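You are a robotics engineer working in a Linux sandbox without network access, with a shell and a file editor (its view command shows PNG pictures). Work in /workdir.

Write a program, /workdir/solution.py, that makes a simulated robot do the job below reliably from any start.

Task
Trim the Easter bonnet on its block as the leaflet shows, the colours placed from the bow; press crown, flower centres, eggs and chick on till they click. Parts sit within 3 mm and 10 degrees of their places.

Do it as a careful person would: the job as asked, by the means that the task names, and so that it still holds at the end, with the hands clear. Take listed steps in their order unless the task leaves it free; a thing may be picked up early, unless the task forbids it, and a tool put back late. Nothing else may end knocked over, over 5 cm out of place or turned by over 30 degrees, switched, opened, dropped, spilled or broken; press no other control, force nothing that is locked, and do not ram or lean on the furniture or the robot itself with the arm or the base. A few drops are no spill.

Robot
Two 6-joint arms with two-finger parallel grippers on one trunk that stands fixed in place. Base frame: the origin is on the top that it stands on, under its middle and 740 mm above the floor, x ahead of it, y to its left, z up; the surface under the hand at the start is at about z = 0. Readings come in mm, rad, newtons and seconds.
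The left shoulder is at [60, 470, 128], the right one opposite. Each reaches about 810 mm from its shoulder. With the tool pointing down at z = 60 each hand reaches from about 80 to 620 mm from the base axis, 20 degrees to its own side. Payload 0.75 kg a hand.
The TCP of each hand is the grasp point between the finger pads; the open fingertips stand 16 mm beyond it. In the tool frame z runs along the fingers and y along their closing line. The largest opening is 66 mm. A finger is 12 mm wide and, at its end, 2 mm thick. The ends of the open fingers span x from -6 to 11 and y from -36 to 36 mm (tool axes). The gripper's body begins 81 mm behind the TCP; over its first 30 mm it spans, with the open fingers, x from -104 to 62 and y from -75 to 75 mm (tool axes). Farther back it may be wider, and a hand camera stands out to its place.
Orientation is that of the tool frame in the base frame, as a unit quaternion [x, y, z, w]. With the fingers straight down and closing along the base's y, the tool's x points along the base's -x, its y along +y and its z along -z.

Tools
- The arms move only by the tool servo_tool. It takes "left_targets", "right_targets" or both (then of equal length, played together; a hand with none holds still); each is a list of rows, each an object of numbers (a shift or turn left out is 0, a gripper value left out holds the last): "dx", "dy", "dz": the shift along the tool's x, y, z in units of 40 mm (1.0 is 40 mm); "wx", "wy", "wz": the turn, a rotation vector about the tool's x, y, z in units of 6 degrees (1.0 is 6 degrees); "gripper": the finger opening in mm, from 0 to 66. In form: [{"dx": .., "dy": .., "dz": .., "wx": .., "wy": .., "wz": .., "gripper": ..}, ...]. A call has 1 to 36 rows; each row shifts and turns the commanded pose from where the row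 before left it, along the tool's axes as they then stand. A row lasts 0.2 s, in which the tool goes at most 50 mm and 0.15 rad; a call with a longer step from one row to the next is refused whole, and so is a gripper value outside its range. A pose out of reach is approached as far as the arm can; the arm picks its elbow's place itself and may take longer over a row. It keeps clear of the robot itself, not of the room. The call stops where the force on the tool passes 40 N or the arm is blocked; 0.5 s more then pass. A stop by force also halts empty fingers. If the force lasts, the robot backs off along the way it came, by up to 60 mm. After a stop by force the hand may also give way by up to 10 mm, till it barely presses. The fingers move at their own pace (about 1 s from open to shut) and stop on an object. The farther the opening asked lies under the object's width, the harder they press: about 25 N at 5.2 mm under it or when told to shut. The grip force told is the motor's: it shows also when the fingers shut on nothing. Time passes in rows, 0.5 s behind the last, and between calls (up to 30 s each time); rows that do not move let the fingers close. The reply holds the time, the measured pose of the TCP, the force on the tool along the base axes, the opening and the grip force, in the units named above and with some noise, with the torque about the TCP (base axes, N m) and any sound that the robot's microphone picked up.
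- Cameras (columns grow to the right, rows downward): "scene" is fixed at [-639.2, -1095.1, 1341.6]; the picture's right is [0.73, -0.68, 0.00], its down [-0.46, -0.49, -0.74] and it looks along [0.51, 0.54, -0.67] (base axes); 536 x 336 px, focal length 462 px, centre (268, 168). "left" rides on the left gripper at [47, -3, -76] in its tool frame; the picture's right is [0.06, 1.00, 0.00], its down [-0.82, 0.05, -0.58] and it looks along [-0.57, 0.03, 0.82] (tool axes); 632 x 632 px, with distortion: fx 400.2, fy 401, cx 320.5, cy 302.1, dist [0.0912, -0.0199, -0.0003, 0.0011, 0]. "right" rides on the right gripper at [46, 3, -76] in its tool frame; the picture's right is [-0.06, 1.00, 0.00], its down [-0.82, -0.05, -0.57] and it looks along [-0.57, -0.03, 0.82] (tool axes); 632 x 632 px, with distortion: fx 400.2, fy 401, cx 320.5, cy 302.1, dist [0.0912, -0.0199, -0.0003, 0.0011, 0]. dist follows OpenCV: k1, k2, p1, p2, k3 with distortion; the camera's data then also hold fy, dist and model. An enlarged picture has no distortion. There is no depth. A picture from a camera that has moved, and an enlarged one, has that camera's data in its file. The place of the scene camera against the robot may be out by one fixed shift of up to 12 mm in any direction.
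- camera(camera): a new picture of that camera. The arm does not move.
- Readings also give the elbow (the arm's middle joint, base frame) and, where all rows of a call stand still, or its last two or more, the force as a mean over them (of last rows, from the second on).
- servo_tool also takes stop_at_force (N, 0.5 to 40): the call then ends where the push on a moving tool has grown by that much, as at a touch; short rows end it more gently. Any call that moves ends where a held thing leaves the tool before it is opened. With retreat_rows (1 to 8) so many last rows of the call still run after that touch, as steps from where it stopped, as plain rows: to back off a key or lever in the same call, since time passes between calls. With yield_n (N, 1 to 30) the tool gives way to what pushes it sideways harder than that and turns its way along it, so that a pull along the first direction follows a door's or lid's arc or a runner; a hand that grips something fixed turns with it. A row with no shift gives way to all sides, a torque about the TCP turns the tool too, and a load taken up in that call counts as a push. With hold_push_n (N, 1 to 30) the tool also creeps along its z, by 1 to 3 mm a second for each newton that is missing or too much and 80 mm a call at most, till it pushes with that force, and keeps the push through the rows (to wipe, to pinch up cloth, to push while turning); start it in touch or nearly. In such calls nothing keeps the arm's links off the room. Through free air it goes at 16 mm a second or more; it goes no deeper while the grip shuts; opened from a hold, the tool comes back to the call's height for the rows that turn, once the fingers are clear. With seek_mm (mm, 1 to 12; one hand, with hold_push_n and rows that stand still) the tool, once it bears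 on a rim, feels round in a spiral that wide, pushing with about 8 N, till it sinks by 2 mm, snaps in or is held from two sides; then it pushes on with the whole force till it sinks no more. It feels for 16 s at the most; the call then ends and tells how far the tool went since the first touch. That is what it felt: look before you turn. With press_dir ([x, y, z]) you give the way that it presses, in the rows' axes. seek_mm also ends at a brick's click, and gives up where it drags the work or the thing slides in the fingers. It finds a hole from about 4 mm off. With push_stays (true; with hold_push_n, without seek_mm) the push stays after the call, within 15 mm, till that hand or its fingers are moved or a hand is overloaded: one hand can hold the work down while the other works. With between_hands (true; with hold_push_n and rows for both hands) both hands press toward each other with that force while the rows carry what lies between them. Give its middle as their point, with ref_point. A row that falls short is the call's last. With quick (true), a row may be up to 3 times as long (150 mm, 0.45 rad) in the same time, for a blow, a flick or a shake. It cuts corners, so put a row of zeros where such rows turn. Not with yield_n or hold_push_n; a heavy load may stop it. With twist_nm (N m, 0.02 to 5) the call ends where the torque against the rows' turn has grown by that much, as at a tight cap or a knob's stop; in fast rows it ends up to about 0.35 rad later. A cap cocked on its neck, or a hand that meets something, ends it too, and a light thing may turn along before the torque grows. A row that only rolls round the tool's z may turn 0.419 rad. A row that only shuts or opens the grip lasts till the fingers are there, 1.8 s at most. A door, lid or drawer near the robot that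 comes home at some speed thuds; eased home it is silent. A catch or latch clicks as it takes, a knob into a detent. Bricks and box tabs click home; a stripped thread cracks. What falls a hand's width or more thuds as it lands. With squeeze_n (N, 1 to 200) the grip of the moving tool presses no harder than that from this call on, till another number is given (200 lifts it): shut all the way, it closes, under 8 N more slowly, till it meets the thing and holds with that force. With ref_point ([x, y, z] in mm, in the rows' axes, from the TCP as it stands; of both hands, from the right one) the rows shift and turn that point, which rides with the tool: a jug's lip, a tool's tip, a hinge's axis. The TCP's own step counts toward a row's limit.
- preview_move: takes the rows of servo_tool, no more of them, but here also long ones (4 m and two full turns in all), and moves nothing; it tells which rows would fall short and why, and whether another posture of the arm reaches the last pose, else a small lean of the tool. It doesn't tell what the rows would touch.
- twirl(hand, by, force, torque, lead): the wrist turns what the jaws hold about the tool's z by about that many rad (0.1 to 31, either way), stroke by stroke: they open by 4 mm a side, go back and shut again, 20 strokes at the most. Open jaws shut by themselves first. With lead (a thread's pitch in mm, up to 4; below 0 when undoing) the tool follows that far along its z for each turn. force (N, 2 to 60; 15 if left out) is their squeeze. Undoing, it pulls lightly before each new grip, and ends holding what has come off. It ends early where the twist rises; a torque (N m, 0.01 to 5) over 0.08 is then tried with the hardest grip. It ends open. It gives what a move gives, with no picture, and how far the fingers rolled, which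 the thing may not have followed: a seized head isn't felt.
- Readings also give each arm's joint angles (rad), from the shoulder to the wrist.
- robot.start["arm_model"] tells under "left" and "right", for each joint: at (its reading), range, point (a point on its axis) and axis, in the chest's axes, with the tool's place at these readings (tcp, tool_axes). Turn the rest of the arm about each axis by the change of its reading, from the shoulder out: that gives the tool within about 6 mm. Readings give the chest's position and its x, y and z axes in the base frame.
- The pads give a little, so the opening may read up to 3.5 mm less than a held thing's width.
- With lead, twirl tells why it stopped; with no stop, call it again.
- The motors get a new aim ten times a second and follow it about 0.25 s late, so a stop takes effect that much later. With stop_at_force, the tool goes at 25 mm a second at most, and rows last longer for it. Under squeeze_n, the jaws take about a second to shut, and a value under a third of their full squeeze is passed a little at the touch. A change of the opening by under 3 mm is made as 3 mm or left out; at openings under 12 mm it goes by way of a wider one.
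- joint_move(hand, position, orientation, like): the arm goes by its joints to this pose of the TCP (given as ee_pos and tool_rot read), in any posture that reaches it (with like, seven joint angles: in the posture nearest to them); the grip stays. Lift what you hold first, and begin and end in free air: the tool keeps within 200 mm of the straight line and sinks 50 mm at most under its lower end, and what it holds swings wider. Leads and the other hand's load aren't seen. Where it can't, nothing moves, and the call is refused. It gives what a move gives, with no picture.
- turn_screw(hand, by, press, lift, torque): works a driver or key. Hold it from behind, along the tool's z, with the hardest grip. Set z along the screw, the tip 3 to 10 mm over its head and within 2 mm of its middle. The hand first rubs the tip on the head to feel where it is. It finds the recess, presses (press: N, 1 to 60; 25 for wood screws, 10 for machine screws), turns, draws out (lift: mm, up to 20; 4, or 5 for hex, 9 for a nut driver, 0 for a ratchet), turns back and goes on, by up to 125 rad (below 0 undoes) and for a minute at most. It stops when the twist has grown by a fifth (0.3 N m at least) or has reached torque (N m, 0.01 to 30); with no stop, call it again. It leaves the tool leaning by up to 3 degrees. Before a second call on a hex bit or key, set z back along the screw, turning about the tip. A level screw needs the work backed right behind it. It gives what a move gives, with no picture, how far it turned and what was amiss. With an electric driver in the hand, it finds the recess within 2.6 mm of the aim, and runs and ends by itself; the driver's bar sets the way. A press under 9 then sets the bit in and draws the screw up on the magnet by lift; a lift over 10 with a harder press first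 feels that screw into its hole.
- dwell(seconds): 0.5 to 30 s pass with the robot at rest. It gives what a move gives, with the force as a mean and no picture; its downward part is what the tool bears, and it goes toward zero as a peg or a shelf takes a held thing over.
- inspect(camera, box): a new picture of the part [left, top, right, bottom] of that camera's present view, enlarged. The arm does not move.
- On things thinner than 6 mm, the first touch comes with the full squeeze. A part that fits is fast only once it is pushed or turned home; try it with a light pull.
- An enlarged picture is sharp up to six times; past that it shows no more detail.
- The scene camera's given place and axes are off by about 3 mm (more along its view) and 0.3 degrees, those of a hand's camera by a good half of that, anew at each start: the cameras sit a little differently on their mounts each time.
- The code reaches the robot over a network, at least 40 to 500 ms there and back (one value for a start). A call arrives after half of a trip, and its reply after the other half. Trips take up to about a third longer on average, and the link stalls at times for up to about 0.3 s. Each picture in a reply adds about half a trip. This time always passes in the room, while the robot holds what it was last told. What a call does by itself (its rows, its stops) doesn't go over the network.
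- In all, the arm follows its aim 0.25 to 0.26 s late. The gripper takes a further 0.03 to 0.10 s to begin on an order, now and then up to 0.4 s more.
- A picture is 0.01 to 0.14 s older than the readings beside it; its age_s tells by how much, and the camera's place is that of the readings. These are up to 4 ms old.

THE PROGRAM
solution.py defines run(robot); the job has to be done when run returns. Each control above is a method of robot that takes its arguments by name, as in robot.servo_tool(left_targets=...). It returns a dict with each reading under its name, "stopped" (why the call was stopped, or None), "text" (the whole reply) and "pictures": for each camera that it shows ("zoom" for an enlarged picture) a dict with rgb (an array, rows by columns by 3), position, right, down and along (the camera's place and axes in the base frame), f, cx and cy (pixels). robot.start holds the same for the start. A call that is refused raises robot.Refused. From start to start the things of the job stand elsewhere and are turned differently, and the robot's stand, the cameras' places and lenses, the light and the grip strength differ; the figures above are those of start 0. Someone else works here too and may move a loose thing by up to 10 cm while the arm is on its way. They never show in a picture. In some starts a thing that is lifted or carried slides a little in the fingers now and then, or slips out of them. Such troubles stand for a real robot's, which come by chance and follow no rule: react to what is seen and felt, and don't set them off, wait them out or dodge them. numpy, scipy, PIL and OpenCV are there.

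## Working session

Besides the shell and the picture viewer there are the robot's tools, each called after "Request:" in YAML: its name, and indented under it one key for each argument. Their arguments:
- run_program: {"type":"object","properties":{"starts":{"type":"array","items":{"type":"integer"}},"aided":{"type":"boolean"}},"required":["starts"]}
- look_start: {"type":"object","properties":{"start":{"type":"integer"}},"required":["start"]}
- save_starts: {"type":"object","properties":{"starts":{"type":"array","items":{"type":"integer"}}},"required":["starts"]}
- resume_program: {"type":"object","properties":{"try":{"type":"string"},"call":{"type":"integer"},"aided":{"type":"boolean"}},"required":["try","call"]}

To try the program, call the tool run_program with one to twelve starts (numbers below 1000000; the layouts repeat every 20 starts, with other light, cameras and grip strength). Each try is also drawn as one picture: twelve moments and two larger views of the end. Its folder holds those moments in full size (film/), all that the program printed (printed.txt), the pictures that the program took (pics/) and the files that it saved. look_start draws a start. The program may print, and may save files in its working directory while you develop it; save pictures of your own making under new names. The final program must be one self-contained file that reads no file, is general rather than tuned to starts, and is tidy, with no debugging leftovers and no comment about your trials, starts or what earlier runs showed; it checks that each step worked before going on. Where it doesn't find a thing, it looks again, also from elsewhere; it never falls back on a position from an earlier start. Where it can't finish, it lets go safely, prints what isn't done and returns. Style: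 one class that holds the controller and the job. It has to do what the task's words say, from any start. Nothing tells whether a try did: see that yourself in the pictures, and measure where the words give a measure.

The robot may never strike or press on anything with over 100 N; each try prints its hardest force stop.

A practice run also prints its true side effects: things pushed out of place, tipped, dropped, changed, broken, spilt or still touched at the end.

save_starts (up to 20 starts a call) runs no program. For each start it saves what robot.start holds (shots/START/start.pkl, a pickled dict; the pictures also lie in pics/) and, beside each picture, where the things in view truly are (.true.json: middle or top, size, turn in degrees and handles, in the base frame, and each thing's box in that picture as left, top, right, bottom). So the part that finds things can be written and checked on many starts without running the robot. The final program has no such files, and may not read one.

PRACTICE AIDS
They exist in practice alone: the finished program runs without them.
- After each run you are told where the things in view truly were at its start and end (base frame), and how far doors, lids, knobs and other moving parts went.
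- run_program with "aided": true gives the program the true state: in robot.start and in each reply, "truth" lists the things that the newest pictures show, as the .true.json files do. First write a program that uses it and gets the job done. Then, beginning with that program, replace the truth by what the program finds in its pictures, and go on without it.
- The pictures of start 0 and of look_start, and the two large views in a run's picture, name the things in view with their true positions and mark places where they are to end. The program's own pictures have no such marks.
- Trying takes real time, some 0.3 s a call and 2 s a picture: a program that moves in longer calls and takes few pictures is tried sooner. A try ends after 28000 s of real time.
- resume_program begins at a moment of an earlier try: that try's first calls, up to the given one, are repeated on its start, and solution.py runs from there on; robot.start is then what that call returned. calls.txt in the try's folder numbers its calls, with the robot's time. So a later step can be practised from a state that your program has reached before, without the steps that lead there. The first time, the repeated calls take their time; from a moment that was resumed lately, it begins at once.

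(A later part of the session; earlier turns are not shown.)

```bash
cd /workdir && cat src/50_job.py
```

```text
# ---------------------------------------------------------------- the job

# The leaflet's steps: the part, and the angle of its pin counter-clockwise from the bow (None: in the middle).
STEMS, PEGS = (80, 200, 320), (20, 140, 260)
STEPS = [(("brim", "straw"), None), (("crown", "straw"), None), (("band", "lilac"), None),
         *((("leaf", "green"), angle) for angle in STEMS),
         *((("large", colour), angle) for colour, angle in zip(("pink", "lilac", "purple"), STEMS)),
         *((("small", colour), angle) for colour, angle in zip(("purple", "white", "pink"), STEMS)),
         *((("centre", "gold"), angle) for angle in STEMS),
         *((("egg", colour), angle) for colour, angle in zip(("blue", "orange", "lime"), PEGS)),
         (("nest", "brown"), None), (("chick", "gold"), None)]
# For each part: the height of its seat over the brim's underside, that of the tip it slips over, and its turn from the bow.
SEATS = {"brim": (0, 27.5, 0), "crown": (SHEET, 27.5, 0), "band": (SHEET, SHEET + CROWN_TOP, 0),
         "leaf": (SHEET, STEM_TOP, 30), "large": (SHEET + FLOOR, STEM_TOP, 0), "small": (SHEET + 2 * FLOOR, STEM_TOP, 30),
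         "centre": (SHEET + 3 * FLOOR, STEM_TOP, 0), "egg": (SHEET, PEG_TOP, 0),
         "nest": (SHEET + CROWN_TOP, SHEET + CROWN_PIN_TOP, 0), "chick": (SHEET + CROWN_TOP + 2, SHEET + CROWN_PIN_TOP, 0)}
CLICKING = ("crown", "centre", "egg", "chick")
# Places to look from: bearing and distance from the shoulder, height, and the tool's lean, roll and sideways lean.
HOME = (10, 300, 300, 0, 0, 0)
LOOKOUTS = [(10, 300, 310, -8, 0, 0), (35, 290, 310, -8, 0, 0), (60, 300, 300, -10, 30, 10), (85, 330, 290, -5, -30, -10),
            (85, 460, 230, 0, 60, 0), (65, 480, 220, 0, -70, 20), (50, 420, 260, -5, -110, 0), (45, 380, 250, -10, 70, -25),
            (20, 350, 280, -5, 120, 0), (10, 330, 300, 0, 90, 0), (10, 400, 260, -5, 60, 0), (40, 460, 260, 25, 0, 0)]
RUN_IN = 11.
ROW_UNITS = np.repeat([40, 6 * DEG], 3)
SAG = np.array([0, -2.65, -2.5, -12, -12, 0]) / 1000     # how far each joint's aim has to lead it for each N m of weight,
STICK = np.array([4.8, 2.5, 7.2, 1.8, 1.8, 4]) / 1000       # how far to overcome its friction,
DRAG = np.array([0, 1.3, 0, 0, 0, 0]) / 1000            # and how much that grows with the weight


def lookout(hand, bearing, distance, height, lean, roll, side):
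    """Joint angles for a place to look from; the left arm's are mirrored."""
    bearing, roll, side = np.array([bearing, roll, side]) * DEG * (-1 if hand == "left" else 1)
    rot = spin(2, bearing) @ spin(0, side) @ downward(0, lean * DEG) @ spin(2, roll)
    return joints(hand, pose(SHOULDER[hand] * [1, 1, 0] + spin(2, bearing) @ [distance, 0, height], rot))


def seat_of(step, brim):
    (kind, _), angle = step
    height, _, twist = SEATS[kind]
    place = spin(2, (angle or 0) * DEG) @ [ORBIT * (angle is not None), 0, height]
    return brim @ standing(place, twist * DEG)


class Milliner:
    """Drives both arms and trims the bonnet."""

    def __init__(self, robot):
        self.robot = robot
        self.q, self.command, self.opening, self.given_mounts, self.tables = {}, {}, {}, {}, {}
        self.errors = {hand: np.zeros(len(ERROR_SPREAD)) for hand in HANDS}
        self.things, self.field, self.hand, self.held, self.clicked = [], None, "left", None, False
        self.read(robot.start)
        for hand in HANDS:
            self.given_mounts[hand] = inv(links(hand, self.q[hand])[0]) @ given_frame(robot.start["pictures"][hand])
        self.mounts = dict(self.given_mounts)

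    def note(self, *words):
        pass

    def show(self, *words):
        pass

    # ------------------------------------------------------------ moving

    def read(self, reply):
        self.reply = reply
        self.clicked |= any(word in str(reply.get("heard")) for word in ("snap", "click"))
        for hand in HANDS:
            rot = Rotation.from_quat(reply[hand + "_tool_rot"]).as_matrix()
            self.q[hand] = joints(hand, pose(reply[hand + "_ee_pos"], rot))
            self.opening[hand] = reply[hand + "_grip_width"]

    def tool(self):
        return true_tool(self.hand, self.q[self.hand], self.errors[self.hand])

    def solve(self, tools, hand=None):
        return true_joints(hand or self.hand, tools, self.errors[hand or self.hand])

    def near(self, tool):
        """Joint angles for that pose, with the tool leaning outward as much as it takes to reach it."""
        axis = np.cross(tool[:3, 3] - SHOULDER[self.hand], UP)
        q = self.solve(np.array([nudged(tool, np.r_[0, 0, 0, axis / norm(axis) * lean * DEG]) for lean in range(0, 30, 3)]))
        return q[np.argmax(np.minimum(leeway(q), 0.04))]

    def play(self, aims, opening=None, may_stop=False, **options):
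        """Send the working arm's aim through these poses, one a row. False if it was stopped, where that may be."""
        hand = self.hand
        for first in range(0, len(aims), 36):
            rows, command = [], self.command[hand]
            for tool in aims[first:first + 36]:
                step = gap(inv(command) @ tool, pose())
                step = np.r_[step[:3].round(1), step[3:].round(3)]
                command = command @ nudged(pose(), step)
                rows.append(dict(zip(("dx", "dy", "dz", "wx", "wy", "wz"), (step / ROW_UNITS).tolist())))
            if opening is not None:
                rows[0]["gripper"] = float(np.clip(opening, 0, WIDEST))
            self.read(self.robot.servo_tool(**{hand + "_targets": rows}, **options))
            self.command[hand] = links(hand, self.q[hand])[0] if self.reply["stopped"] else command
            if self.reply["stopped"] and not may_stop:
                raise RuntimeError(self.reply["stopped"])
            if self.reply["stopped"]:
                return False
        return True

    def follow(self, path, pace, opening=None, **options):
        """Move along a joint path at that many mm a row, leading the soft joints by what weight and friction take."""
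        if leeway(path).min() < -0.1:
            raise RuntimeError("the way is out of reach")
        walked = np.r_[0, np.cumsum(strides(self.hand, path))]
        ease = 0.3 * (walked[-1] > 2 * pace)
        count = int(np.ceil(walked[-1] / pace * (1 + ease)))
        shares = np.arange(1, count + 1) / count
        shares = shares - ease * np.sin(2 * np.pi * shares) / (2 * np.pi)
        rows = np.array([np.interp(shares * walked[-1], walked, joint) for joint in path.T]).T
        ways = np.clip(np.diff(rows, axis=0, prepend=path[:1]) * count / 0.001, -1, 1)
        rows, ways = np.vstack([rows, rows[-1], rows[-1], rows[-1]]), np.vstack([ways, ways[-1], ways[-1], np.zeros(6)])
        weight = gravity(self.hand, rows)
        return self.play(links(self.hand, rows + SAG * weight + ways * (STICK + DRAG * np.abs(weight)))[0], opening, **options)

    def glide(self, tool, pace=10., opening=None, **options):
        """Move the TCP straight to that pose."""
        return self.follow(self.solve(between(self.tool(), tool)), pace, opening, **options)

    def shift(self, steps, **options):
        """Shift the aim by these steps, one a row, without turning it; the joints then trail it steadily."""
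        return self.play(shifted(self.command[self.hand], np.cumsum(steps, 0)), **options)

    def sink(self, depth, pace=2.5, **options):
        count = int(np.ceil(abs(depth) / pace))
        return self.shift([-UP * depth / count] * count, **options)

    def lower(self, tool, beyond=0.):
        """Sink to the height of that pose or till something is in the way. How much is left to go."""
        left = self.tool()[2, 3] - tool[2, 3]
        for limit in (np.inf, 3, 3, 3):
            depth = min(left + beyond, limit)
            if depth < 0.8:
                break
            self.sink(depth)
            before, left = left, self.tool()[2, 3] - tool[2, 3]
            if before - left < 0.25 * depth:
                break
        return left

    def relax(self):
        self.glide(self.tool())

    def settle(self, tool, point=FINGERTIP, tolerance=0.5):
        """Come down to that pose from above, and again with a better aim till that point of the tool is in its place."""
        self.glide(shifted(tool, UP * RUN_IN))
        q, arm = self.q[self.hand], (tool[:3, 3] - SHOULDER[self.hand]) * [1, 1, 0]
        trail = gap(*links(self.hand, q + np.outer([1, 0], STICK * [0, 1, 1, 0, -1, 0]))[0])[:3]
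        self.shift([(trail - UP * RUN_IN) / 5] * 5)
        for attempt in range(7):
            off = (carry(tool, point[None]) - carry(self.tool(), point[None]))[0]
            if norm(off * [1, 1, 0.25]) < tolerance * (1 + attempt / 10):
                break
            swing = np.cross(UP, arm)
            swing *= STICK[0] * np.clip(swing @ off / norm(arm) / 0.4, -1, 1)
            self.shift([UP * RUN_IN + 0.8 * off + swing, 0 * UP, 0 * UP, -swing, *np.outer([0.3, 0.25, 0.2, 0.15, 0.1], -UP * RUN_IN)])
        self.note("settled", attempt, off)

    def rise(self, height, pace=8.):
        self.follow(np.array([self.near(shifted(self.tool(), UP * lift)) for lift in np.linspace(0, height, 6)]), pace)

    def set_fingers(self, opening, rows=1, **options):
        return self.play(self.command[self.hand][None].repeat(rows, 0), opening, True, **options)

    def grip(self, width=None):
        """Shut the fingers hard, or with just the force that pinches a soft part to that width."""
        for force in (1, 1.5, 2, 2.5, 3, 4, 5) if width else [200]:
            self.set_fingers(0, 6 if width else 2, squeeze_n=force)
            if width and self.opening[self.hand] <= width:
                break

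    def room(self, *ignored):
        posts = [posts_of(thing) for thing in self.things if all(thing is not other for other in (*ignored, self.held))]
        return SimpleNamespace(field=self.field, posts=np.vstack([np.zeros((0, 4)), *posts]))

    def headroom(self, path, opening=0.):
        """How far the hand and what it holds stay off all things, at each of these joint angles."""
        balls = hand_balls(max(opening, self.opening[self.hand]))
        if self.held:
            points = carry(self.held.hold, part_points(self.held.kind))
            balls = np.vstack([balls, np.c_[points, np.zeros(len(points))]])
        return leeway_in(self.room(), true_tool(self.hand, path, self.errors[self.hand]), balls)

    def route(self, goal, opening):
        """The best joint path to these joint angles that clears the room: lifted and drawn in as far as it needs to be."""
        hand = self.hand
        ends = np.array([self.q[hand], goal])
        tools, best = true_tool(hand, ends, self.errors[hand]), (np.inf, None)
        inward = (SHOULDER[hand] - tools[:, :3, 3]) * [1, 1, 0]
        for level, pull in ((level, pull) for level in (0, 60, 85, 110, 140, 180, 240) for pull in (0, 0.1, 0.25)):
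            lifted = shifted(tools, np.maximum(level - tools[:, 2, 3:], 0) * UP + pull * inward)
            corners = np.vstack([ends[0], self.solve(lifted) if level or pull else ends, ends[1]])
            if leeway(corners[1:3]).min() < min(0, leeway(ends).min()) - 0.01:
                continue
            path = np.vstack([np.linspace(a, b, n, endpoint=False) for a, b, n in zip(corners, corners[1:], (8, 50, 8))] + [goal])
            free, steps = self.headroom(path, opening), strides(hand, path)
            walked = np.r_[0, np.cumsum(steps)]
            wanted = np.minimum(14, np.minimum(free[0] + 0.3 * walked, free[-1] + 0.3 * (walked[-1] - walked)))
            cost = walked[-1] + 40 * max(0, np.max(wanted - free)) ** 2
            best = min(best, (cost, path), key=lambda pair: pair[0])
        self.note("route", round(best[0]), round(strides(hand, best[1]).sum()))
        return best[1]

    def travel(self, goal, opening=None):
        """Go to these joint angles, clear of all things."""
        self.follow(self.route(goal, opening or 0), 20 if self.held else 26, opening)

    def use(self, hand):
        """Let this hand do the work, with the other one out of its way."""
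        if hand != self.hand:
            self.travel(lookout(self.hand, *HOME))
            self.hand = hand

    # ------------------------------------------------------------ looking

    def picture(self):
        return self.robot.camera(camera=self.hand)["pictures"][self.hand]

    def view_of(self, hand, picture):
        view = make_view(picture, self.tables[hand])
        view.hand, view.q = hand, joints(hand, view.frame @ inv(self.given_mounts[hand]))
        return view

    def place_view(self, view):
        view.tool = true_tool(view.hand, view.q, self.errors[view.hand])
        view.frame = view.tool @ self.mounts[view.hand]
        hide(view, fingers(self.opening[view.hand], (0, 20, 40, 60, 85)), view.tool)
        return view

    def look(self):
        return self.place_view(self.view_of(self.hand, self.picture()))

    def start_up(self):
        for self.hand in HANDS[::-1]:
            q = lookout(self.hand, *HOME)
            tool = links(self.hand, q)[0]
            like = np.insert(q * ([-1, 1, 1, -1, 1, -1] if self.hand == "left" else 1), 2, 0)
            self.read(self.robot.joint_move(hand=self.hand, position=tool[:3, 3].tolist(), like=like.tolist(),
                                            orientation=Rotation.from_matrix(tool[:3, :3]).as_quat().tolist()))
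            self.command[self.hand] = tool

    def survey(self):
        """Look the table over with both hands; from that, learn the arms' errors, the things' places and the room."""
        views = []
        for self.hand in HANDS:
            pictures = []
            for place in [*LOOKOUTS, HOME]:
                self.follow(np.linspace(self.q[self.hand], lookout(self.hand, *place), 20), 26)
                pictures += [self.picture()] if place != HOME else []
            self.tables[self.hand] = table_colour(pictures)
            own = [self.view_of(self.hand, picture) for picture in pictures]
            self.mounts[self.hand] = mount_by_fingers(own, self.mounts[self.hand], WIDEST)
            views += [self.place_view(view) for view in own]
        plain = [sort for sort in COUNT if sort[0] not in ROLLING]
        for doubt, sorts in ((1., [sort for sort in plain if sort[0] in ("block", "brim", "large", "leaf")]), (0.2, plain)):
            sightings = [found for view in views for found in spot(view, sorts, doubt)]
            sure = [found for found in sightings if found.quality > 0.6 and found.bare > 0.4 and found.shown > 0.45]
            self.errors = calibrate(sure, self.mounts, self.errors)[0]
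            local = [inv(found.view.frame) @ found.frame for found in sightings]
            views = [self.place_view(view) for view in views]
            for found, frame in zip(sightings, local):
                found.frame = found.view.frame @ frame
        sightings += [found for view in views for found in spot(view, [sort for sort in COUNT if sort[0] in ROLLING])]
< truncated lines 268-371 >
...y = found.frame, found.quality

    def check_bonnet(self, views):
        """Find the brim on the block anew, and with it all that sits on it. False if the pictures don't show it there."""
        brim, held = self.the("brim"), [self.held] if self.held else []
        on_top = [thing for thing in self.things if thing.step and thing is not brim]
        frame, slack = standing([*brim.frame[:2, 3], BLOCK_TOP], heading(brim.frame[:3, 0])), [5, 5, 1, 0.006, 0.006, 0.1]
        masked = [self.without(view, on_top + held) for view in views]
        rim = fit(masked, RIM, "straw", frame, slack, (16, 8, 4, 2))
        frame = standing([*rim.frame[:2, 3], BLOCK_TOP], heading(frame[:3, 0]) + brim_turn(masked, rim.frame))
        masked = [self.without(view, [thing for thing in on_top if thing.kind in ROLLING] + held) for view in views]
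        found = fit(masked, CROWNED if self.the("crown").step else SHAPES["brim"], "straw", frame, slack, (6, 3, 2, 2))
        self.note("bonnet", rim.share, rim.points, gap(found.frame, brim.frame) * [1, 1, 1, 57, 57, 57], found.frame[2, 3])
        self.show(views[-1], ("bonnet", found.frame), *([(self.held.kind, views[-1].tool @ self.held.hold)] if self.held else []))
        if rim.share > 0.4:
            brim.frame = found.frame
            for thing in on_top:
                thing.frame = self.seat(thing.step)
        return rim.share > 0.4

    def check_seat(self, thing):
        """Whether the part that was just let go is seen to sit in its place."""
        view = self.look()
        if not self.check_bonnet([view]) or thing.kind == "brim":
            return abs(self.the("brim").frame[2, 3] - BLOCK_TOP) < 3
        view = self.without(view, [self.the("crown")] * (thing.kind == "band"))
        found = fit([view], SHAPES[thing.kind], thing.sort[1], thing.frame, [3, 3, 2, 0.05, 0.05, 0.2], (12, 6, 4, 2.5, 2))
        off = gap(judge(view, thing.sort, found).frame, thing.frame)
        self.note("seat", thing.kind, found.share, found.filled, off * [1, 1, 1, 57, 57, 57])
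        self.show(view, (thing.kind, found.frame))
        return found.share > 0.4 and norm(off[:2]) < 3 and abs(off[2]) < 4 and norm(off[3:]) < 10 * DEG

    # ------------------------------------------------------------ planning

    def effort(self, hand, tools, widths, room):
        """What it costs the hand to work at these poses: near its limits, leaning or close to things. Infinite if it can't."""
        cost, able = np.full(len(tools), np.inf), np.flatnonzero(lean_of(tools) < MAX_LEAN)
        spare = np.minimum(*(leeway(self.solve(shifted(tools[able], UP * lift), hand)) for lift in (0, HOVER + 10)))
        for width in np.unique(widths[able]):
            mine = (spare > 0.04) & (widths[able] == width)
            if mine.any():
                chosen = tools[able[mine]]
                free = leeway_in(room, chosen, hand_balls(min(width + 8, WIDEST)))
                cost[able[mine]] = 0.4 / spare[mine] + 3 * lean_of(chosen) ** 2 + np.where(free > -2.5, 5 * np.exp(-free / 2), np.inf)
        return cost

    def takings(self, thing, frame):
        """For each hand, the grips on the part in that pose, its width in them and their cost; of a held part, its hold."""
        if thing is self.held and frame is thing.frame:
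            return {self.hand: ((frame @ inv(thing.hold))[None], np.array([thing.width]), np.zeros(1))}
        tools, widths = grips(thing.kind, frame)
        room = self.room(thing, *(other for other in self.things if rides(thing, other)))
        end_on = (np.abs((tools[:, :3, 2] - 0.47 * tools[:, :3, 0]) @ frame[:3, 2]) > 0.95) * (tilt(frame) > 1)
        return {hand: (tools, widths, self.effort(hand, tools, widths, room) + 2 * end_on + 0.3 * (hand != self.hand))
                for hand in HANDS}

    def best_move(self, thing, frame, goals, onward, room, seating=False):
        """The cheapest way to take the part from that pose and put it at one of the goals, each with its onward cost."""
        best = SimpleNamespace(cost=np.inf)
        for hand, (tools, widths, taking) in self.takings(thing, frame).items():
            able = np.flatnonzero(taking < best.cost)
            puts = goals[:, None] @ inv(frame) @ tools[able]
            cost = self.effort(hand, puts.reshape(-1, 4, 4), np.tile(widths[able], len(goals)), room).reshape(puts.shape[:2])
            cost += taking[able] + np.reshape(onward, (-1, 1))
            cost += 0.1 * np.arccos(np.clip(np.sum(puts[..., :3, 1] * tools[able, :3, 1], -1), -1, 1))
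            if seating:
                cost += np.where(lean_of(puts) < SEAT_LEAN + 0.1 * bool(self.held), 10 * lean_of(puts) ** 2, np.inf)
            if cost.size and cost.min() < best.cost:
                goal, k = np.unravel_index(cost.argmin(), cost.shape)
                best = SimpleNamespace(cost=cost.min(), hand=hand, tool=tools[able[k]], width=widths[able[k]], goal=goals[goal],
                                       seating=seating)
        return best

    def free_spots(self, thing, count=7):
        """Open places on the table, away from the bonnet but near to it and to the part."""
        spots = np.array([[x, y, 0.] for x in range(110, 480, 15) for y in range(-330, 560, 15)])
        room, block = self.room(thing), self.the("block").frame[:3, 3]
        free = np.minimum(clearance(room, spots[:, None]), norm(spots - block) - 105)
        score = np.minimum(free, 75) - 0.07 * (norm(spots - block) + norm(spots - thing.frame[:3, 3]))
        chosen = []
        for k in np.argsort(-score):
            if free[k] > SHAPES[thing.kind].radius + 12 and all(norm(spots[k] - spot) > 90 for spot in chosen):
                chosen.append(spots[k])
        return chosen[:count]

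    def seat_room(self, thing, step):
        return self.room(thing, *(other for other in self.things if other.step and other.step[1] == step[1]
                                  and other.kind in ("leaf", "large", "small", "nest")))

    def seat(self, step):
        """Where the step's part belongs."""
        brim = self.the("brim")
        return seat_of(step, brim.frame if brim.step else standing(self.the("block").frame[:3, 3] + UP * BLOCK_TOP, 0))

    def plan(self, thing, step):
        """The part's next move: to its seat if it is due, else upright onto the table, else to where it can be stood up."""
        direct, step = thing.sort == step[0], next(own for own in [step, *STEPS] if own[0] == thing.sort)
        seats, room, seat_room = variants(thing.kind, self.seat(step)), self.room(thing), self.seat_room(thing, step)
        best = self.best_move(thing, thing.frame, seats, 0, seat_room, True) if direct else SimpleNamespace(cost=np.inf)
        if best.cost < 12 or thing.kind == "brim":
            return best
        spots, yaws = self.free_spots(thing), np.arange(24) * np.pi / 12
        onward = [6 + self.best_move(thing, standing(spot, 0), seats, 0, seat_room, True).cost for spot in spots]
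        uprights = np.array([standing(spot, yaws) for spot in spots])
        moves = [best, self.best_move(thing, thing.frame, uprights.reshape(-1, 4, 4), np.repeat(onward, len(yaws)), room)]
        if min(move.cost for move in moves) > 30 and tilt(thing.frame) > 1:
            raised = shifted(thing.frame, -np.r_[middle(thing.kind, thing.frame)[:2], levels(thing.kind, thing.frame).min()])
            for k in np.argsort(onward)[:3]:
                goals = uprights[k, ::2] @ raised
                later = [6 + self.best_move(thing, goal, uprights[k], onward[k], room).cost for goal in goals]
                moves.append(self.best_move(thing, thing.frame, goals, later, room))
        self.note("plan", np.array([move.cost for move in moves]))
        return min(moves, key=lambda move: move.cost)

    # ------------------------------------------------------------ handling

    def pick(self, thing, move):
        """Look at the part from close by, take it and lift it. False if it wasn't as expected."""
        self.use(move.hand)
        planned, tool = thing.frame, move.tool
        top = np.max(posts_of(thing)[:, 3]) if thing.kind != "crown" else CROWN_TOP
        above = UP * (top + 6 - carry(tool, FINGERTIP[None])[0, 2])
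        self.travel(self.near(shifted(tool, UP * (110 if thing.kind == "brim" else HOVER))), min(move.width + 8, WIDEST))
        for stage in range(4):
            if not self.refit(self.look(), thing, stage == 0 and tilt(thing.frame) < 1):
                self.inspect(thing)
                return False
            aimed, tool = tool, min(grips(thing.kind, thing.frame)[0], key=lambda tool: norm(gap(tool, move.tool)[3:]))
            if norm(gap(tool, move.tool)[:3]) > 12 or thing.frame[:3, 2] @ planned[:3, 2] < 0.9:
                return False
            if stage and norm(gap(tool, aimed)[:2]) < 1:
                break
            self.settle(shifted(tool, above), tolerance=0.7)
        left = self.lower(tool)
        self.relax()
        if left > 3 or not self.refit(self.look(), thing, False):
            self.note("not down", left)
            self.rise(above[2] + 10)
            return False
        self.grip(SOFT.get(thing.kind))
        self.note("gripped", thing.kind, left, self.opening[self.hand], self.reply[self.hand + "_finger_force"], gap(self.tool(), tool)[:3])
        self.held, thing.hold, thing.step, thing.width = thing, inv(self.tool()) @ thing.frame, None, move.width
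        thing.hold[1, 3] -= middle(thing.kind, thing.hold)[1]
        thing.hold_quality = 0.7
        if not (0.6 if thing.kind in SOFT else 0.85) * move.width - 2 < self.opening[self.hand] < move.width + 4:
            self.let_go()
            return False
        self.rise(30)
        self.check_hold(self.look())
        return True

    def carry_to(self, frame):
        return frame @ inv(self.held.hold)

    def let_go(self, height=HOVER):
        """Open the fingers a little and draw them off upward."""
        self.relax()
        thing, self.held = self.held, None
        thing.frame = self.tool() @ thing.hold
        self.set_fingers(max(self.opening[self.hand], thing.width) + 7, 2)
        self.rise(height, 7)

    def put(self, goal):
        """Set the held part down on the table."""
        self.travel(self.near(self.carry_to(shifted(goal, UP * 25))))
        self.check_hold(self.look())
        self.glide(self.carry_to(shifted(goal, UP * 8)))
        self.note("put", self.lower(self.carry_to(goal), 1.), gap(self.tool() @ self.held.hold, goal) * [1, 1, 1, 57, 57, 57])
        self.let_go(35)

    def slip_on(self, step, goal):
        """Bring the held part over its pin or post and lower it to its seat. False if it doesn't get there."""
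        thing, (height, tip, _) = self.held, SEATS[self.held.kind]
        on_brim, clear = thing.kind != "brim", tip - height

        def seat(lift):
            return shifted(min(variants(thing.kind, self.seat(step)), key=lambda seat: norm(gap(seat, goal)[3:])), UP * lift)

        def over(lift):
            return self.carry_to(seat(lift))

        views = []
        for stage in range(2):
            if stage:
                self.travel(self.near(over(clear + 20)))
                self.glide(over(clear + 10))
            else:
                outlooks = np.array([self.near(self.sighting(over(clear + lift), seat(clear)[:3, 3]) if on_brim else over(clear + lift))
                                     for lift in range(23, 100, 8)])
                self.travel(outlooks[np.argmax(np.minimum(self.headroom(outlooks), 12))])
            views.append(self.look())
            self.check_hold(views[-1])
            if on_brim:
                self.check_bonnet(views)
        self.settle(over(clear + 4), thing.hold[:3, 3])
        self.lower(over(clear - 8))
        self.check_hold(self.look())
        off = gap(self.tool() @ thing.hold, seat(clear - 8))
        self.note("entered", off * [1, 1, 1, 57, 57, 57], self.reply[self.hand + "_force"])
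        if off[2] < 4 and norm(off[3:5]) < 0.15:
            left = self.lower(over(0), 1.5)
            self.note("lowered", left, gap(self.tool(), over(0)) * [1, 1, 1, 57, 57, 57], self.reply[self.hand + "_force"])
            if left < 4 + 3 * (thing.kind in CLICKING):
                return True
        self.rise(over(clear + 15)[2, 3] - self.tool()[2, 3], 5)
        return False

    def press(self):
        """Push the held part down, harder and harder, till it clicks."""
        start = self.tool()
        if not self.clicked:
            self.grip()
        for _ in range(12):
            if self.clicked or self.reply[self.hand + "_force"][2] > 32 or not self.sink(3, may_stop=True):
                break
            self.note("press", gap(self.tool(), start)[:3], self.reply[self.hand + "_force"])
        return self.clicked

    # ------------------------------------------------------------ the steps

    def fetch(self, step):
        """Pick up the step's part, or first what lies in it. False if that didn't work out."""
        loose = [thing for thing in self.things if thing.sort == step[0] and not thing.step]
        thing = min(loose, key=lambda thing: self.plan(thing, step).cost) if len(loose) > 1 else loose[0]
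        thing = next((other for other in self.things if rides(other, thing)), thing)
        if tilt(thing.frame) > 1:
            self.inspect(thing)
        move = self.plan(thing, step)
        self.note("move", step, thing.sort, move.cost, move.seating, lean_of(move.tool) / DEG, thing.frame[:3, 3])
        return self.pick(thing, move)

    def deliver(self, step):
        """Seat the held part, or put it down where it can be taken better."""
        thing, move = self.held, self.plan(self.held, step)
        self.clicked = False
        if not move.seating:
            self.put(move.goal)
        elif self.slip_on(step, move.goal):
            if thing.kind in CLICKING:
                self.press()
            self.let_go()
            thing.step = step
            self.note("seated", self.check_seat(thing), self.clicked)

    def recover(self):
        """After a mishap, draw the hand up; if its part is gone, find that again."""
        thing = self.held
        try:
            if thing:
                self.check_hold(self.look())
        except RuntimeError:
            self.held, thing.frame = None, standing(self.tool()[:3, 3] * [1, 1, 0], 0)
            self.set_fingers(thing.width + 7)
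        self.rise(30)
        if thing and not self.held:
            self.find(thing)

    def trim(self, step):
        """Put the step's part in its place."""
        for _ in range(10):
            if any(thing.step == step for thing in self.things):
                return
            try:
                if self.held or self.fetch(step):
                    self.deliver(step)
            except RuntimeError as mishap:
                self.note("MISHAP", mishap, self.held and self.held.sort, self.tool()[:3, 3])
                self.recover()
        raise RuntimeError("tries")
```

```bash
cd /workdir && sed -n 266,375p src/50_job.py
```

```text
                found.frame = found.view.frame @ frame
        sightings += [found for view in views for found in spot(view, [sort for sort in COUNT if sort[0] in ROLLING])]
        self.things = gather(sightings, views)
        for thing in self.things:
            thing.step = None
        self.heights = chart_room(views, self.things)
        self.field = distance_field(self.heights)

    def the(self, kind):
        return next(thing for thing in self.things if thing.kind == kind)

    def without(self, view, things):
        """The picture with these things blotted out."""
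        view = SimpleNamespace(**{**vars(view), "label": view.label.copy()})
        for thing in things:
            hide(view, SHAPES[thing.kind], view.tool @ thing.hold if thing is self.held else thing.frame, 4)
        return view

    def refit(self, view, thing, turned=True):
        """Find the resting thing anew near its place, turned in any way or as it was. False if it isn't seen there."""
        form, (kind, colour) = SHAPES[thing.kind], thing.sort
        place = np.r_[middle(kind, thing.frame)[:2], levels(kind, thing.frame).min()]
        if turned:
            starts = [thing.frame] + [found.frame for found in [examine(view, thing.sort, place, 20)] if found]
            starts += [frame @ pose(UP * form.height, spin(0, np.pi)) for frame in starts if kind == "centre"]
        else:
            starts = [thing.frame, search(view, form, colour, [thing.frame], 8)[0][1]]
        slacks = [slack_of(kind, frame) + [0, 0, 1, 0, 0, 0] if turned else [4, 4, 2, 0.02, 0.02, 0.05] for frame in starts]
        fits = [judge(view, thing.sort, fit([view], form, colour, frame, slack, (12, 6, 4, 2.5, 2)))
                for frame, slack in zip(starts, slacks)]
        best = max(fits, key=lambda found: found.quality)
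        self.note("refit", kind, np.array([found.quality for found in fits]), gap(best.frame, thing.frame) * [1, 1, 1, 57, 57, 57], best.shown, round(tilt(best.frame) / DEG))
        self.show(view, (kind, best.frame))
        if best.quality > 0.3:
            thing.frame = best.frame
        return best.quality > 0.3

    def inspect(self, thing):
        """Look at the thing from close above, where it shows which way round it lies."""
        place = middle(thing.kind, thing.frame)
        for hand in sorted(HANDS, key=lambda hand: norm(place - SHOULDER[hand]) + 120 * (hand != self.hand)):
            for height in (70, 110):
                if (q := self.overlook(hand, place, height)) is not None:
                    self.use(hand)
                    self.travel(q, WIDEST)
                    return self.refit(self.look(), thing) or self.find(thing)

    def overlook(self, hand, place, height, roll=0.):
        """Joint angles from which the hand's camera has that place between the picture's top and the fingers, if any."""
        for lean in np.array([-5, 10, 25, 40]) * DEG:
            rot = downward(heading(place - SHOULDER[hand]), lean) @ spin(2, roll)
            sight = rot[:, 2] - 0.25 * rot[:, 0]
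            q = self.solve(pose(place + sight * (height + 76) / sight[2] - rot @ self.mounts[hand][:3, 3], rot), hand)
            if leeway(q) > 0.1 and leeway_in(self.room(), links(hand, q)[0], hand_balls(WIDEST)) > 20:
                return q

    def sighting(self, tool, point):
        """The tool's pose, shifted sideways so that its camera sees the point past what it holds."""
        camera, ray = (tool @ self.mounts[self.hand])[:3, 3], tool[:3, 2] - 0.1 * tool[:3, 0]
        return shifted(tool, point - camera - ray * (point[2] - camera[2]) / ray[2])

    def find(self, thing):
        """Look for a thing that isn't where it was: round about there, and then all over the table."""
        hands = sorted(HANDS, key=lambda hand: hand != self.hand)
        places = [(hand, self.overlook(hand, thing.frame[:3, 3] * [1, 1, 0], height, roll))
                  for hand in hands for height, roll in ((190, 0), (150, 1.2), (150, -1.2))]
        places += [(hand, lookout(hand, *place)) for hand in hands for place in LOOKOUTS]
        alike = [other for other in self.things if other is not thing and is_colour(LABEL[other.sort[1]], thing.sort[1])]
        bonnet = self.the("brim").frame[:3, 3] if self.the("brim").step else None
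        views, sightings = [], []
        for hand, q in places:
            if q is not None:
                self.use(hand)
                self.travel(q, WIDEST)
                views.append(self.look())
                sightings += spot(self.without(views[-1], alike), [thing.sort], 0, True, bonnet)
                for found in gather(sightings, views, [other for other in alike if other.kind == thing.kind], True):
                    self.note("found", thing.sort, found.score, found.count, found.frame[:3, 3], tilt(found.frame) / DEG)
                    self.show(views[-1], (thing.kind, found.frame))
                    if found.count > 1:
                        thing.frame = found.frame
                        return
        raise RuntimeError(f"the {thing.sort[1]} {thing.kind} is nowhere to be seen")

    def check_hold(self, view):
        """Find anew how the part sits in the fingers."""
        thing, local = self.held, SimpleNamespace(**{**vars(view), "frame": self.mounts[self.hand]})
        form, colour = SHAPES[thing.kind], thing.sort[1]
        if thing.kind in SOFT:
            form = squashed(form, thing.hold[1, :3], min(1, (self.opening[self.hand] + 1.7) / thing.width))

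        def fitted(start, slack):
            return judge(local, thing.sort, fit([local], form, colour, start, slack, (12, 6, 4, 2.5, 2)), form)

        found = fitted(thing.hold, [2, 0.7, 1, 0.02, 0.08, 0.05])
        if found.quality < 0.8 * thing.hold_quality:
            pivot = pose(FINGERTIP - UP * 5)
            swung = pivot @ pose(rot=spin(1, np.arange(-70, 71, 10) * DEG)) @ inv(pivot) @ thing.hold
            starts = sorted((search(local, form, colour, [start], 10)[0] for start in swung), key=lambda result: -result[0])
            found = max(found, *(fitted(start, [4, 0.7, 4, 0.05, 0.15, 0.1]) for _, start in starts[:4]), key=lambda found: found.quality)
            self.note("searched")
        self.note("hold", found.share, found.filled, gap(found.frame, thing.hold) * [1, 1, 1, 57, 57, 57], self.opening[self.hand])
        self.show(view, (form, view.tool @ found.frame))
        if self.opening[self.hand] < 0.4 * thing.width or found.filled < 0.5 or found.quality < 0.25:
            raise RuntimeError("the part has left the fingers")
        thing.hold, thing.hold_quality = found.frame, found.quality

    def check_bonnet(self, views):
        """Find the brim on the block anew, and with it all that sits on it. False if the pictures don't show it there."""
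        brim, held = self.the("brim"), [self.held] if self.held else []
```

```bash
cd /workdir && cat src/10_kin.py src/20_shapes.py src/45_grips.py
```

```text
"""Trim the Easter bonnet.  Lengths are in mm, angles in rad, poses are 4 x 4 matrices in the base frame."""
from types import SimpleNamespace

import cv2
import numpy as np
from scipy.spatial.transform import Rotation

DEG = np.pi / 180
UP = np.array([0., 0., 1.])

# ---------------------------------------------------------------- poses


def spin(axis, angle):
    """Rotation matrices about the x, y or z axis (0, 1, 2) for any array of angles."""
    c, s = np.cos(angle), np.sin(angle)
    i, j = (axis + 1) % 3, (axis + 2) % 3
    rot = np.zeros(np.shape(angle) + (3, 3))
    rot[..., axis, axis] = 1
    rot[..., i, i], rot[..., i, j], rot[..., j, i], rot[..., j, j] = c, -s, s, c
    return rot


def pose(pos=(0, 0, 0), rot=np.eye(3)):
    pos = np.asarray(pos, float)
    out = np.zeros(np.broadcast_shapes(pos.shape[:-1], rot.shape[:-2]) + (4, 4))
    out[..., :3, :3], out[..., :3, 3], out[..., 3, 3] = rot, pos, 1
    return out


def inv(frame):
    return np.linalg.inv(frame)


def carry(frame, points):
    return points @ np.swapaxes(frame[..., :3, :3], -1, -2) + frame[..., None, :3, 3]


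def shifted(frame, step):
    return pose(frame[..., :3, 3] + step, frame[..., :3, :3])


def turn(vector):
    return cv2.Rodrigues(np.asarray(vector, float))[0]


def nudged(frame, step):
    """The frame shifted by step[:3] and turned about its own origin by step[3:], both in base axes."""
    return pose(frame[:3, 3] + step[:3], turn(step[3:]) @ frame[:3, :3])


def gap(frame, start):
    """The step that nudges start into frame."""
    rot = Rotation.from_matrix(frame[:3, :3] @ start[:3, :3].T)
    return np.r_[frame[:3, 3] - start[:3, 3], rot.as_rotvec()]


def wrap(angle, period=2 * np.pi):
    return (angle + period / 2) % period - period / 2


def heading(vector):
    return np.arctan2(vector[..., 1], vector[..., 0])


def norm(vectors):
    return np.linalg.norm(vectors, axis=-1)


def tilt(frame):
    return np.arccos(np.clip(frame[..., 2, 2], -1, 1))


def downward(yaw, lean=0.):
    """Tool axes with the fingers down, leaning ahead along the heading yaw, and the camera behind them."""
    return spin(2, yaw) @ spin(1, np.pi - np.asarray(lean))


# ---------------------------------------------------------------- arms

HANDS = ("left", "right")
SHOULDER = {"left": np.array([60., 470., 128.]), "right": np.array([60., -470., 128.])}
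UPPER_ARM, FOREARM, HAND_LENGTH = np.array([59.5, 0., 300.]), 300., 199.8
JOINT_LOW = np.array([-2.9, -1.7, 0.42, -2.9, 0.3, -2.88])
JOINT_HIGH = np.array([2.9, 1.17, 3.0, 2.9, 2.1, 2.88])


def links(hand, q):
    """Pose of the TCP, and each joint's axis and a point on it, at the joint angles q."""
    waist = spin(2, q[..., 0])
    upper = waist @ spin(1, q[..., 1])
    fore = upper @ spin(1, q[..., 2])
    rolled = fore @ spin(2, q[..., 3])
    bent = rolled @ spin(1, q[..., 4])
    elbow = SHOULDER[hand] + upper @ UPPER_ARM
    wrist = elbow + FOREARM * fore[..., 2]
    shoulder = np.broadcast_to(SHOULDER[hand], elbow.shape)
    axes = np.stack([waist[..., 2], waist[..., 1], waist[..., 1], fore[..., 2], rolled[..., 1], bent[..., 2]], -2)
    points = np.stack([shoulder, shoulder, elbow, wrist, wrist, wrist], -2)
    return pose(wrist + HAND_LENGTH * bent[..., 2], bent @ spin(2, q[..., 5])), axes, points


def joints(hand, tool):
    """Joint angles (elbow up, wrist bent forward) for poses of the TCP; NaN where they are too far."""
    wrist = tool[..., :3, 3] - HAND_LENGTH * tool[..., :3, 2] - SHOULDER[hand]
    upper, crank = norm(UPPER_ARM), np.arctan2(UPPER_ARM[0], UPPER_ARM[2])
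    cos = (norm(wrist) ** 2 - upper ** 2 - FOREARM ** 2) / (2 * upper * FOREARM)
    bend = np.arccos(np.where(np.abs(cos) <= 1, cos, np.nan))
    rise = np.arctan2(norm(wrist[..., :2]), wrist[..., 2])
    rise = rise - np.arctan2(FOREARM * np.sin(bend), upper + FOREARM * np.cos(bend))
    rest = np.swapaxes(spin(2, heading(wrist)) @ spin(1, rise + bend), -1, -2) @ tool[..., :3, :3]
    return np.stack([heading(wrist), rise - crank, bend + crank, heading(rest[..., 2]), tilt(rest),
                     np.arctan2(rest[..., 2, 1], -rest[..., 2, 0])], -1)


# ---------------------------------------------------------------- shapes of the parts
# Each part's frame has its origin in the middle of its underside and z along its bore.


def circle(radius, z, count=48, at=(0, 0)):
    angle = np.arange(count) * 2 * np.pi / count
    return np.c_[at[0] + radius * np.cos(angle), at[1] + radius * np.sin(angle), np.full(count, float(z))]


def lathe(profile, count=36, at=(0, 0)):
    return np.vstack([circle(radius, z, count, at) for radius, z in profile])


def ball(centre, radii):
    return lathe([(np.sin(a), np.cos(a)) for a in np.linspace(0.1, np.pi - 0.1, 12)], 24) * radii + centre


def crease(radius, z, facing=(0, 1)):
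    """A circular edge, seen from the side that its face (outward, upward) is turned to."""
    return circle(radius, z), circle(*facing)


def shape(solids, creases, radius, height, period=0., marks=()):
    """Convex solids by colour (None is the part's own), sharp circles, and the turn that leaves the part alike."""
    return SimpleNamespace(solids=solids, creases=creases, radius=radius, height=height, period=period, marks=marks)


def squashed(form, across, share):
    """The shape pressed to that share of its width along the direction across."""
    press = np.eye(3) - (1 - share) * np.outer(across, across)
    return shape({tint: [solid @ press for solid in solids] for tint, solids in form.solids.items()},
                 [(ring @ press, faces) for ring, faces in form.creases], form.radius, form.height, form.period, form.marks)


def cup(dish, root, slope, length, curl, widths, radius, height):
    """A disc with six petals; the first one points along x."""
    along, inward = np.array([np.cos(slope), 0, np.sin(slope)]), np.array([-np.sin(slope), 0, np.cos(slope)])
    stations = [0.1, 0.3, 0.45, 0.6, 0.72, 0.82, 0.9, 0.96, 1.]
    petal = np.array([[root, side * width, 0] + along * station * length + inward * (layer + curl * (side * width) ** 2)
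                      for station, width in zip(stations, widths) for side in (-1, 0, 1) for layer in (0, 0.3)])
    solids = [petal @ spin(2, k * np.pi / 3).T for k in range(6)] + [lathe(dish)]
    return shape({None: solids}, [crease(2.65, FLOOR)], radius, height, np.pi / 3)


def tube(outer, inner, height):
    stave = np.array([[r * np.cos(a), r * np.sin(a), z] for r in (outer, inner) for a in (-0.11, 0, 0.11)
                      for z in (0, height)])
    staves = [stave @ spin(2, k * np.pi / 15).T for k in range(30)]
    return shape({None: staves}, [crease(inner, height), crease(outer, height)], outer, height)


def pin(angle, foot, top, orbit):
    at = (orbit * np.cos(angle), orbit * np.sin(angle))
    return lathe([(2, foot), (2, top - 2.2), (0.9, top)], 12, at)


def bow_loop(side):
    return np.array([[83.2 + end * half, side * y, z] for end in (-1, 1) for half, y in ((5.4, 10.6), (1.8, 0)) for z in (2, 6.8)])


BLOCK_TOP, SHEET, FLOOR, CROWN_TOP, ORBIT = 40.2, 2.4, 1.8, 33.1, 66.
STEM_TOP, PEG_TOP, CROWN_PIN_TOP = 25., 19.7, 51.5
SHAPES = {
    "block": shape({None: [lathe([(78, 0), (78, 35.9), (74.4, 39.5)], 120), lathe([(21.1, 40), (21.1, 55), (10, 67)])]},
                   [crease(76.2, 37.7)], 78., 67.),
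    "brim": shape({None: [lathe([(95, 0), (95, SHEET)], 150)], "red": [bow_loop(-1), bow_loop(1)],
                   "darker": [pin((20 + 60 * k) * DEG, 6, STEM_TOP if k % 2 else PEG_TOP, ORBIT) for k in range(6)]},
                  [crease(21, 17.4), crease(23.5, 17.4)], 95., 26., 2 * np.pi),
    "crown": shape({None: [lathe([(27.5, 0), (27.5, 25.4), (25.4, CROWN_TOP)], 60)], "darker": [pin(0, 35, CROWN_PIN_TOP, 0)]},
                   [crease(25.4, CROWN_TOP)], 27.5, 52.),
    "band": tube(31.1, 28.2, 13.1),
    "leaf": cup([(19.5, 0), (22.3, 4.5)], 18.9, 0.739, 15.1, -0.004, [11.4, 11, 10.3, 8.9, 7.4, 5.7, 3.9, 2.1, 0.6], 30., 12.),
    "large": cup([(13.5, 0), (17, 6)], 11.5, 0.842, 21.1, 0.004, [8.5, 9, 8.9, 10.3, 9.6, 8.3, 6.6, 4.5, 1.7], 25.5, 17.),
    "small": cup([(8.7, 0), (11, 6)], 8.2, 1.085, 17.9, 0.01, [5.3, 6.4, 5.8, 6.7, 6.2, 5.4, 4.3, 2.9, 1.1], 16.5, 17.),
    "centre": shape({None: [lathe([(6, 0), (7.3, 3.6), (7.8, 9.1), (8.1, 14.9), (7.9, 20.4), (6.6, 24)])]},
                    [crease(6.6, 24), crease(6, 0, (0, -1))], 8., 24.),
    "egg": shape({None: [lathe([(6.5, 0), (10, 3.4), (12.1, 8.1), (12.7, 13.6), (12.1, 18.7), (10.4, 23.8), (8.2, 28.2),
                                (5.5, 31.6), (0.2, 33.9)])]},
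                 [crease(12.5, 13.5, (1, 0)), crease(12.5, 16, (1, 0)), crease(6.5, 0, (0, -1))], 12.7, 34.,
                 marks=[crease(12.5, 14.8, (1, 0))]),
    "nest": shape({None: [lathe([(12, 0), (17.9, 2.5), (21.8, 5.6), (22.4, 8), (19.2, 12.5)])]},
                  [crease(2.7, 2.1), crease(16.8, 12.5)], 22.5, 13.),
    "chick": shape({None: [lathe([(8, 0), (11.3, 3.5), (13.2, 9), (13.9, 15), (11.7, 21), (7, 26)]), ball([1.9, 0, 31.1], 9.4),
                           ball([0, 11.9, 14.5], [6.5, 2.2, 4.2]), ball([0, -11.9, 14.5], [6.5, 2.2, 4.2])]},
                   [crease(8, 0, (0, -1))], 13.5, 40., 2 * np.pi)}
RIM = shape({None: SHAPES["brim"].solids[None]}, [], 95., SHEET)
CROWNED = shape({**SHAPES["brim"].solids, "darker": [*SHAPES["brim"].solids["darker"], pin(0, 37, SHEET + CROWN_PIN_TOP, 0)]},
                [], 95., 54.)
FINGERTIP = np.array([3.7, 0., 17.])    # between the very ends of the fingers, in the tool frame


def finger_section(back):
    """Corners of a finger's cross-section that far back from its end, with y counted from the end's inner face."""
    return np.array([[x, y, FINGERTIP[2] - back] for x in (-1.1 - 0.384 * back, 8.5 + 0.203 * back)
                     for y in (0.109 * back, 1.8 + 0.435 * back)])


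def fingers(opening, backs=(0, 20, 40, 60)):
    finger = np.vstack([finger_section(back) for back in backs]) + [0, opening / 2, 0]
    return shape({None: [finger, finger * [1, -1, 1]]}, [], 0, 0)

# ---------------------------------------------------------------- grips and paths

# Height on the upright part where the pads meet it, how far the fingertips reach past that, and its width there.
GRIPS = {"brim": (11, 6, 47), "crown": (18, 6, 55), "band": (7, 4.5, 62), "nest": (7.5, 4.5, 45), "leaf": (10, 6, 60),
         "large": (13, 4, 51), "small": (16, 5, 33), "egg": (13.6, 6, 25.4), "centre": (17, 5, 16), "chick": (15, 5.5, 28)}
SOFT = {"leaf": 55, "egg": 23, "chick": 24}    # felt parts squash, holes and all: they are pinched just to this width
CUPS = ("leaf", "large", "small")
LEANS = np.array([0, 12, -12, 23, -23, 34, -34, 41, -41, 46, -46, 51, -51, 56, -56]) * DEG
MAX_LEAN, SEAT_LEAN, HOVER, WIDEST = 57 * DEG, 25 * DEG, 50., 66.


def grips(kind, frame):
    """Poses of the TCP from which the fingers can take the part, and how wide it is between them."""
    (height, depth, width), axis = GRIPS[kind], frame[:3, 2]
    if kind in CUPS or abs(axis[2]) > 0.8:
        count = 6 if kind in CUPS else 4 if kind == "chick" else 24
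        ways = [(*frame[:3, :3] @ way, height, depth, width) for way in circle(1, 0, count)]
    else:
        level, length = np.cross(UP, axis) / norm(axis[:2]), SHAPES[kind].height
        ways = [(*level * side, min(height, 13.6), 4, width) for side in (-1, 1)]
        ways += [(*axis * side, length / 2, 4, length) for side in (-1, 1) if kind in ("egg", "centre")]
    leans = LEANS if kind in ROLLING or tilt(frame) > 0.3 else LEANS[:5]
    ways, lean = np.repeat(ways, len(leans), 0), np.tile(leans, len(ways))
    across, (height, depth, width) = ways[:, :3], ways[:, 3:].T
    rot = spin(2, heading(across) - np.pi / 2) @ spin(0, np.arcsin(np.clip(across[:, 2], -1, 1))) @ downward(0, lean)
    tips = frame[:3, 3] + axis * height[:, None] + rot[..., 2] * depth[:, None]
    tips[:, 2] = np.maximum(tips[:, 2], levels(kind, frame).min() + 1.5 + 4.8 * np.abs(np.sin(lean)))
    return pose(tips - rot @ FINGERTIP, rot), width


def rides(thing, host):
    """Whether the loose thing lies in or on that cup."""
    off = middle(thing.kind, thing.frame) - middle(host.kind, host.frame)
    return host.kind in CUPS and not thing.step and off[2] > 1 and norm(off[:2]) < SHAPES[host.kind].radius + 4


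def variants(kind, frame):
    """The poses in which the part is just as right as in this one."""
    period = SHAPES[kind].period if kind != "brim" and SHAPES[kind].period else np.pi / 12
    return frame @ pose(rot=spin(2, np.arange(round(2 * np.pi / period)) * period))


def leeway(q):
    """How far the nearest joint is from its limit; below zero out of reach."""
    return np.nan_to_num(np.minimum(q - JOINT_LOW, JOINT_HIGH - q).min(-1), nan=-1)


def lean_of(tools):
    return np.pi - tilt(tools)


def between(start, end, count=9):
    step = gap(end, start)
    return np.array([nudged(start, step * share) for share in np.linspace(0, 1, count)])


def strides(hand, path):
    """How long each step of a joint path is, with turns counted at 330 mm to the rad."""
    tools = links(hand, path)[0]
    cos = (np.sum(tools[1:, :3, :3] * tools[:-1, :3, :3], (1, 2)) - 1) / 2
    return np.maximum(norm(np.diff(tools[:, :3, 3], axis=0)), 330 * np.arccos(np.clip(cos, -1, 1))) + 1e-6


def part_points(kind):
    """Points all over the part, close enough together that no pin gets between them."""
    form = SHAPES[kind]
    if kind == "brim":
        return circle(form.radius, 0, 30)
    return lathe([(form.radius * 0.35, 0), (form.radius * 0.7, 0), (form.radius, form.height / 2), (0, form.height)], 10)
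```

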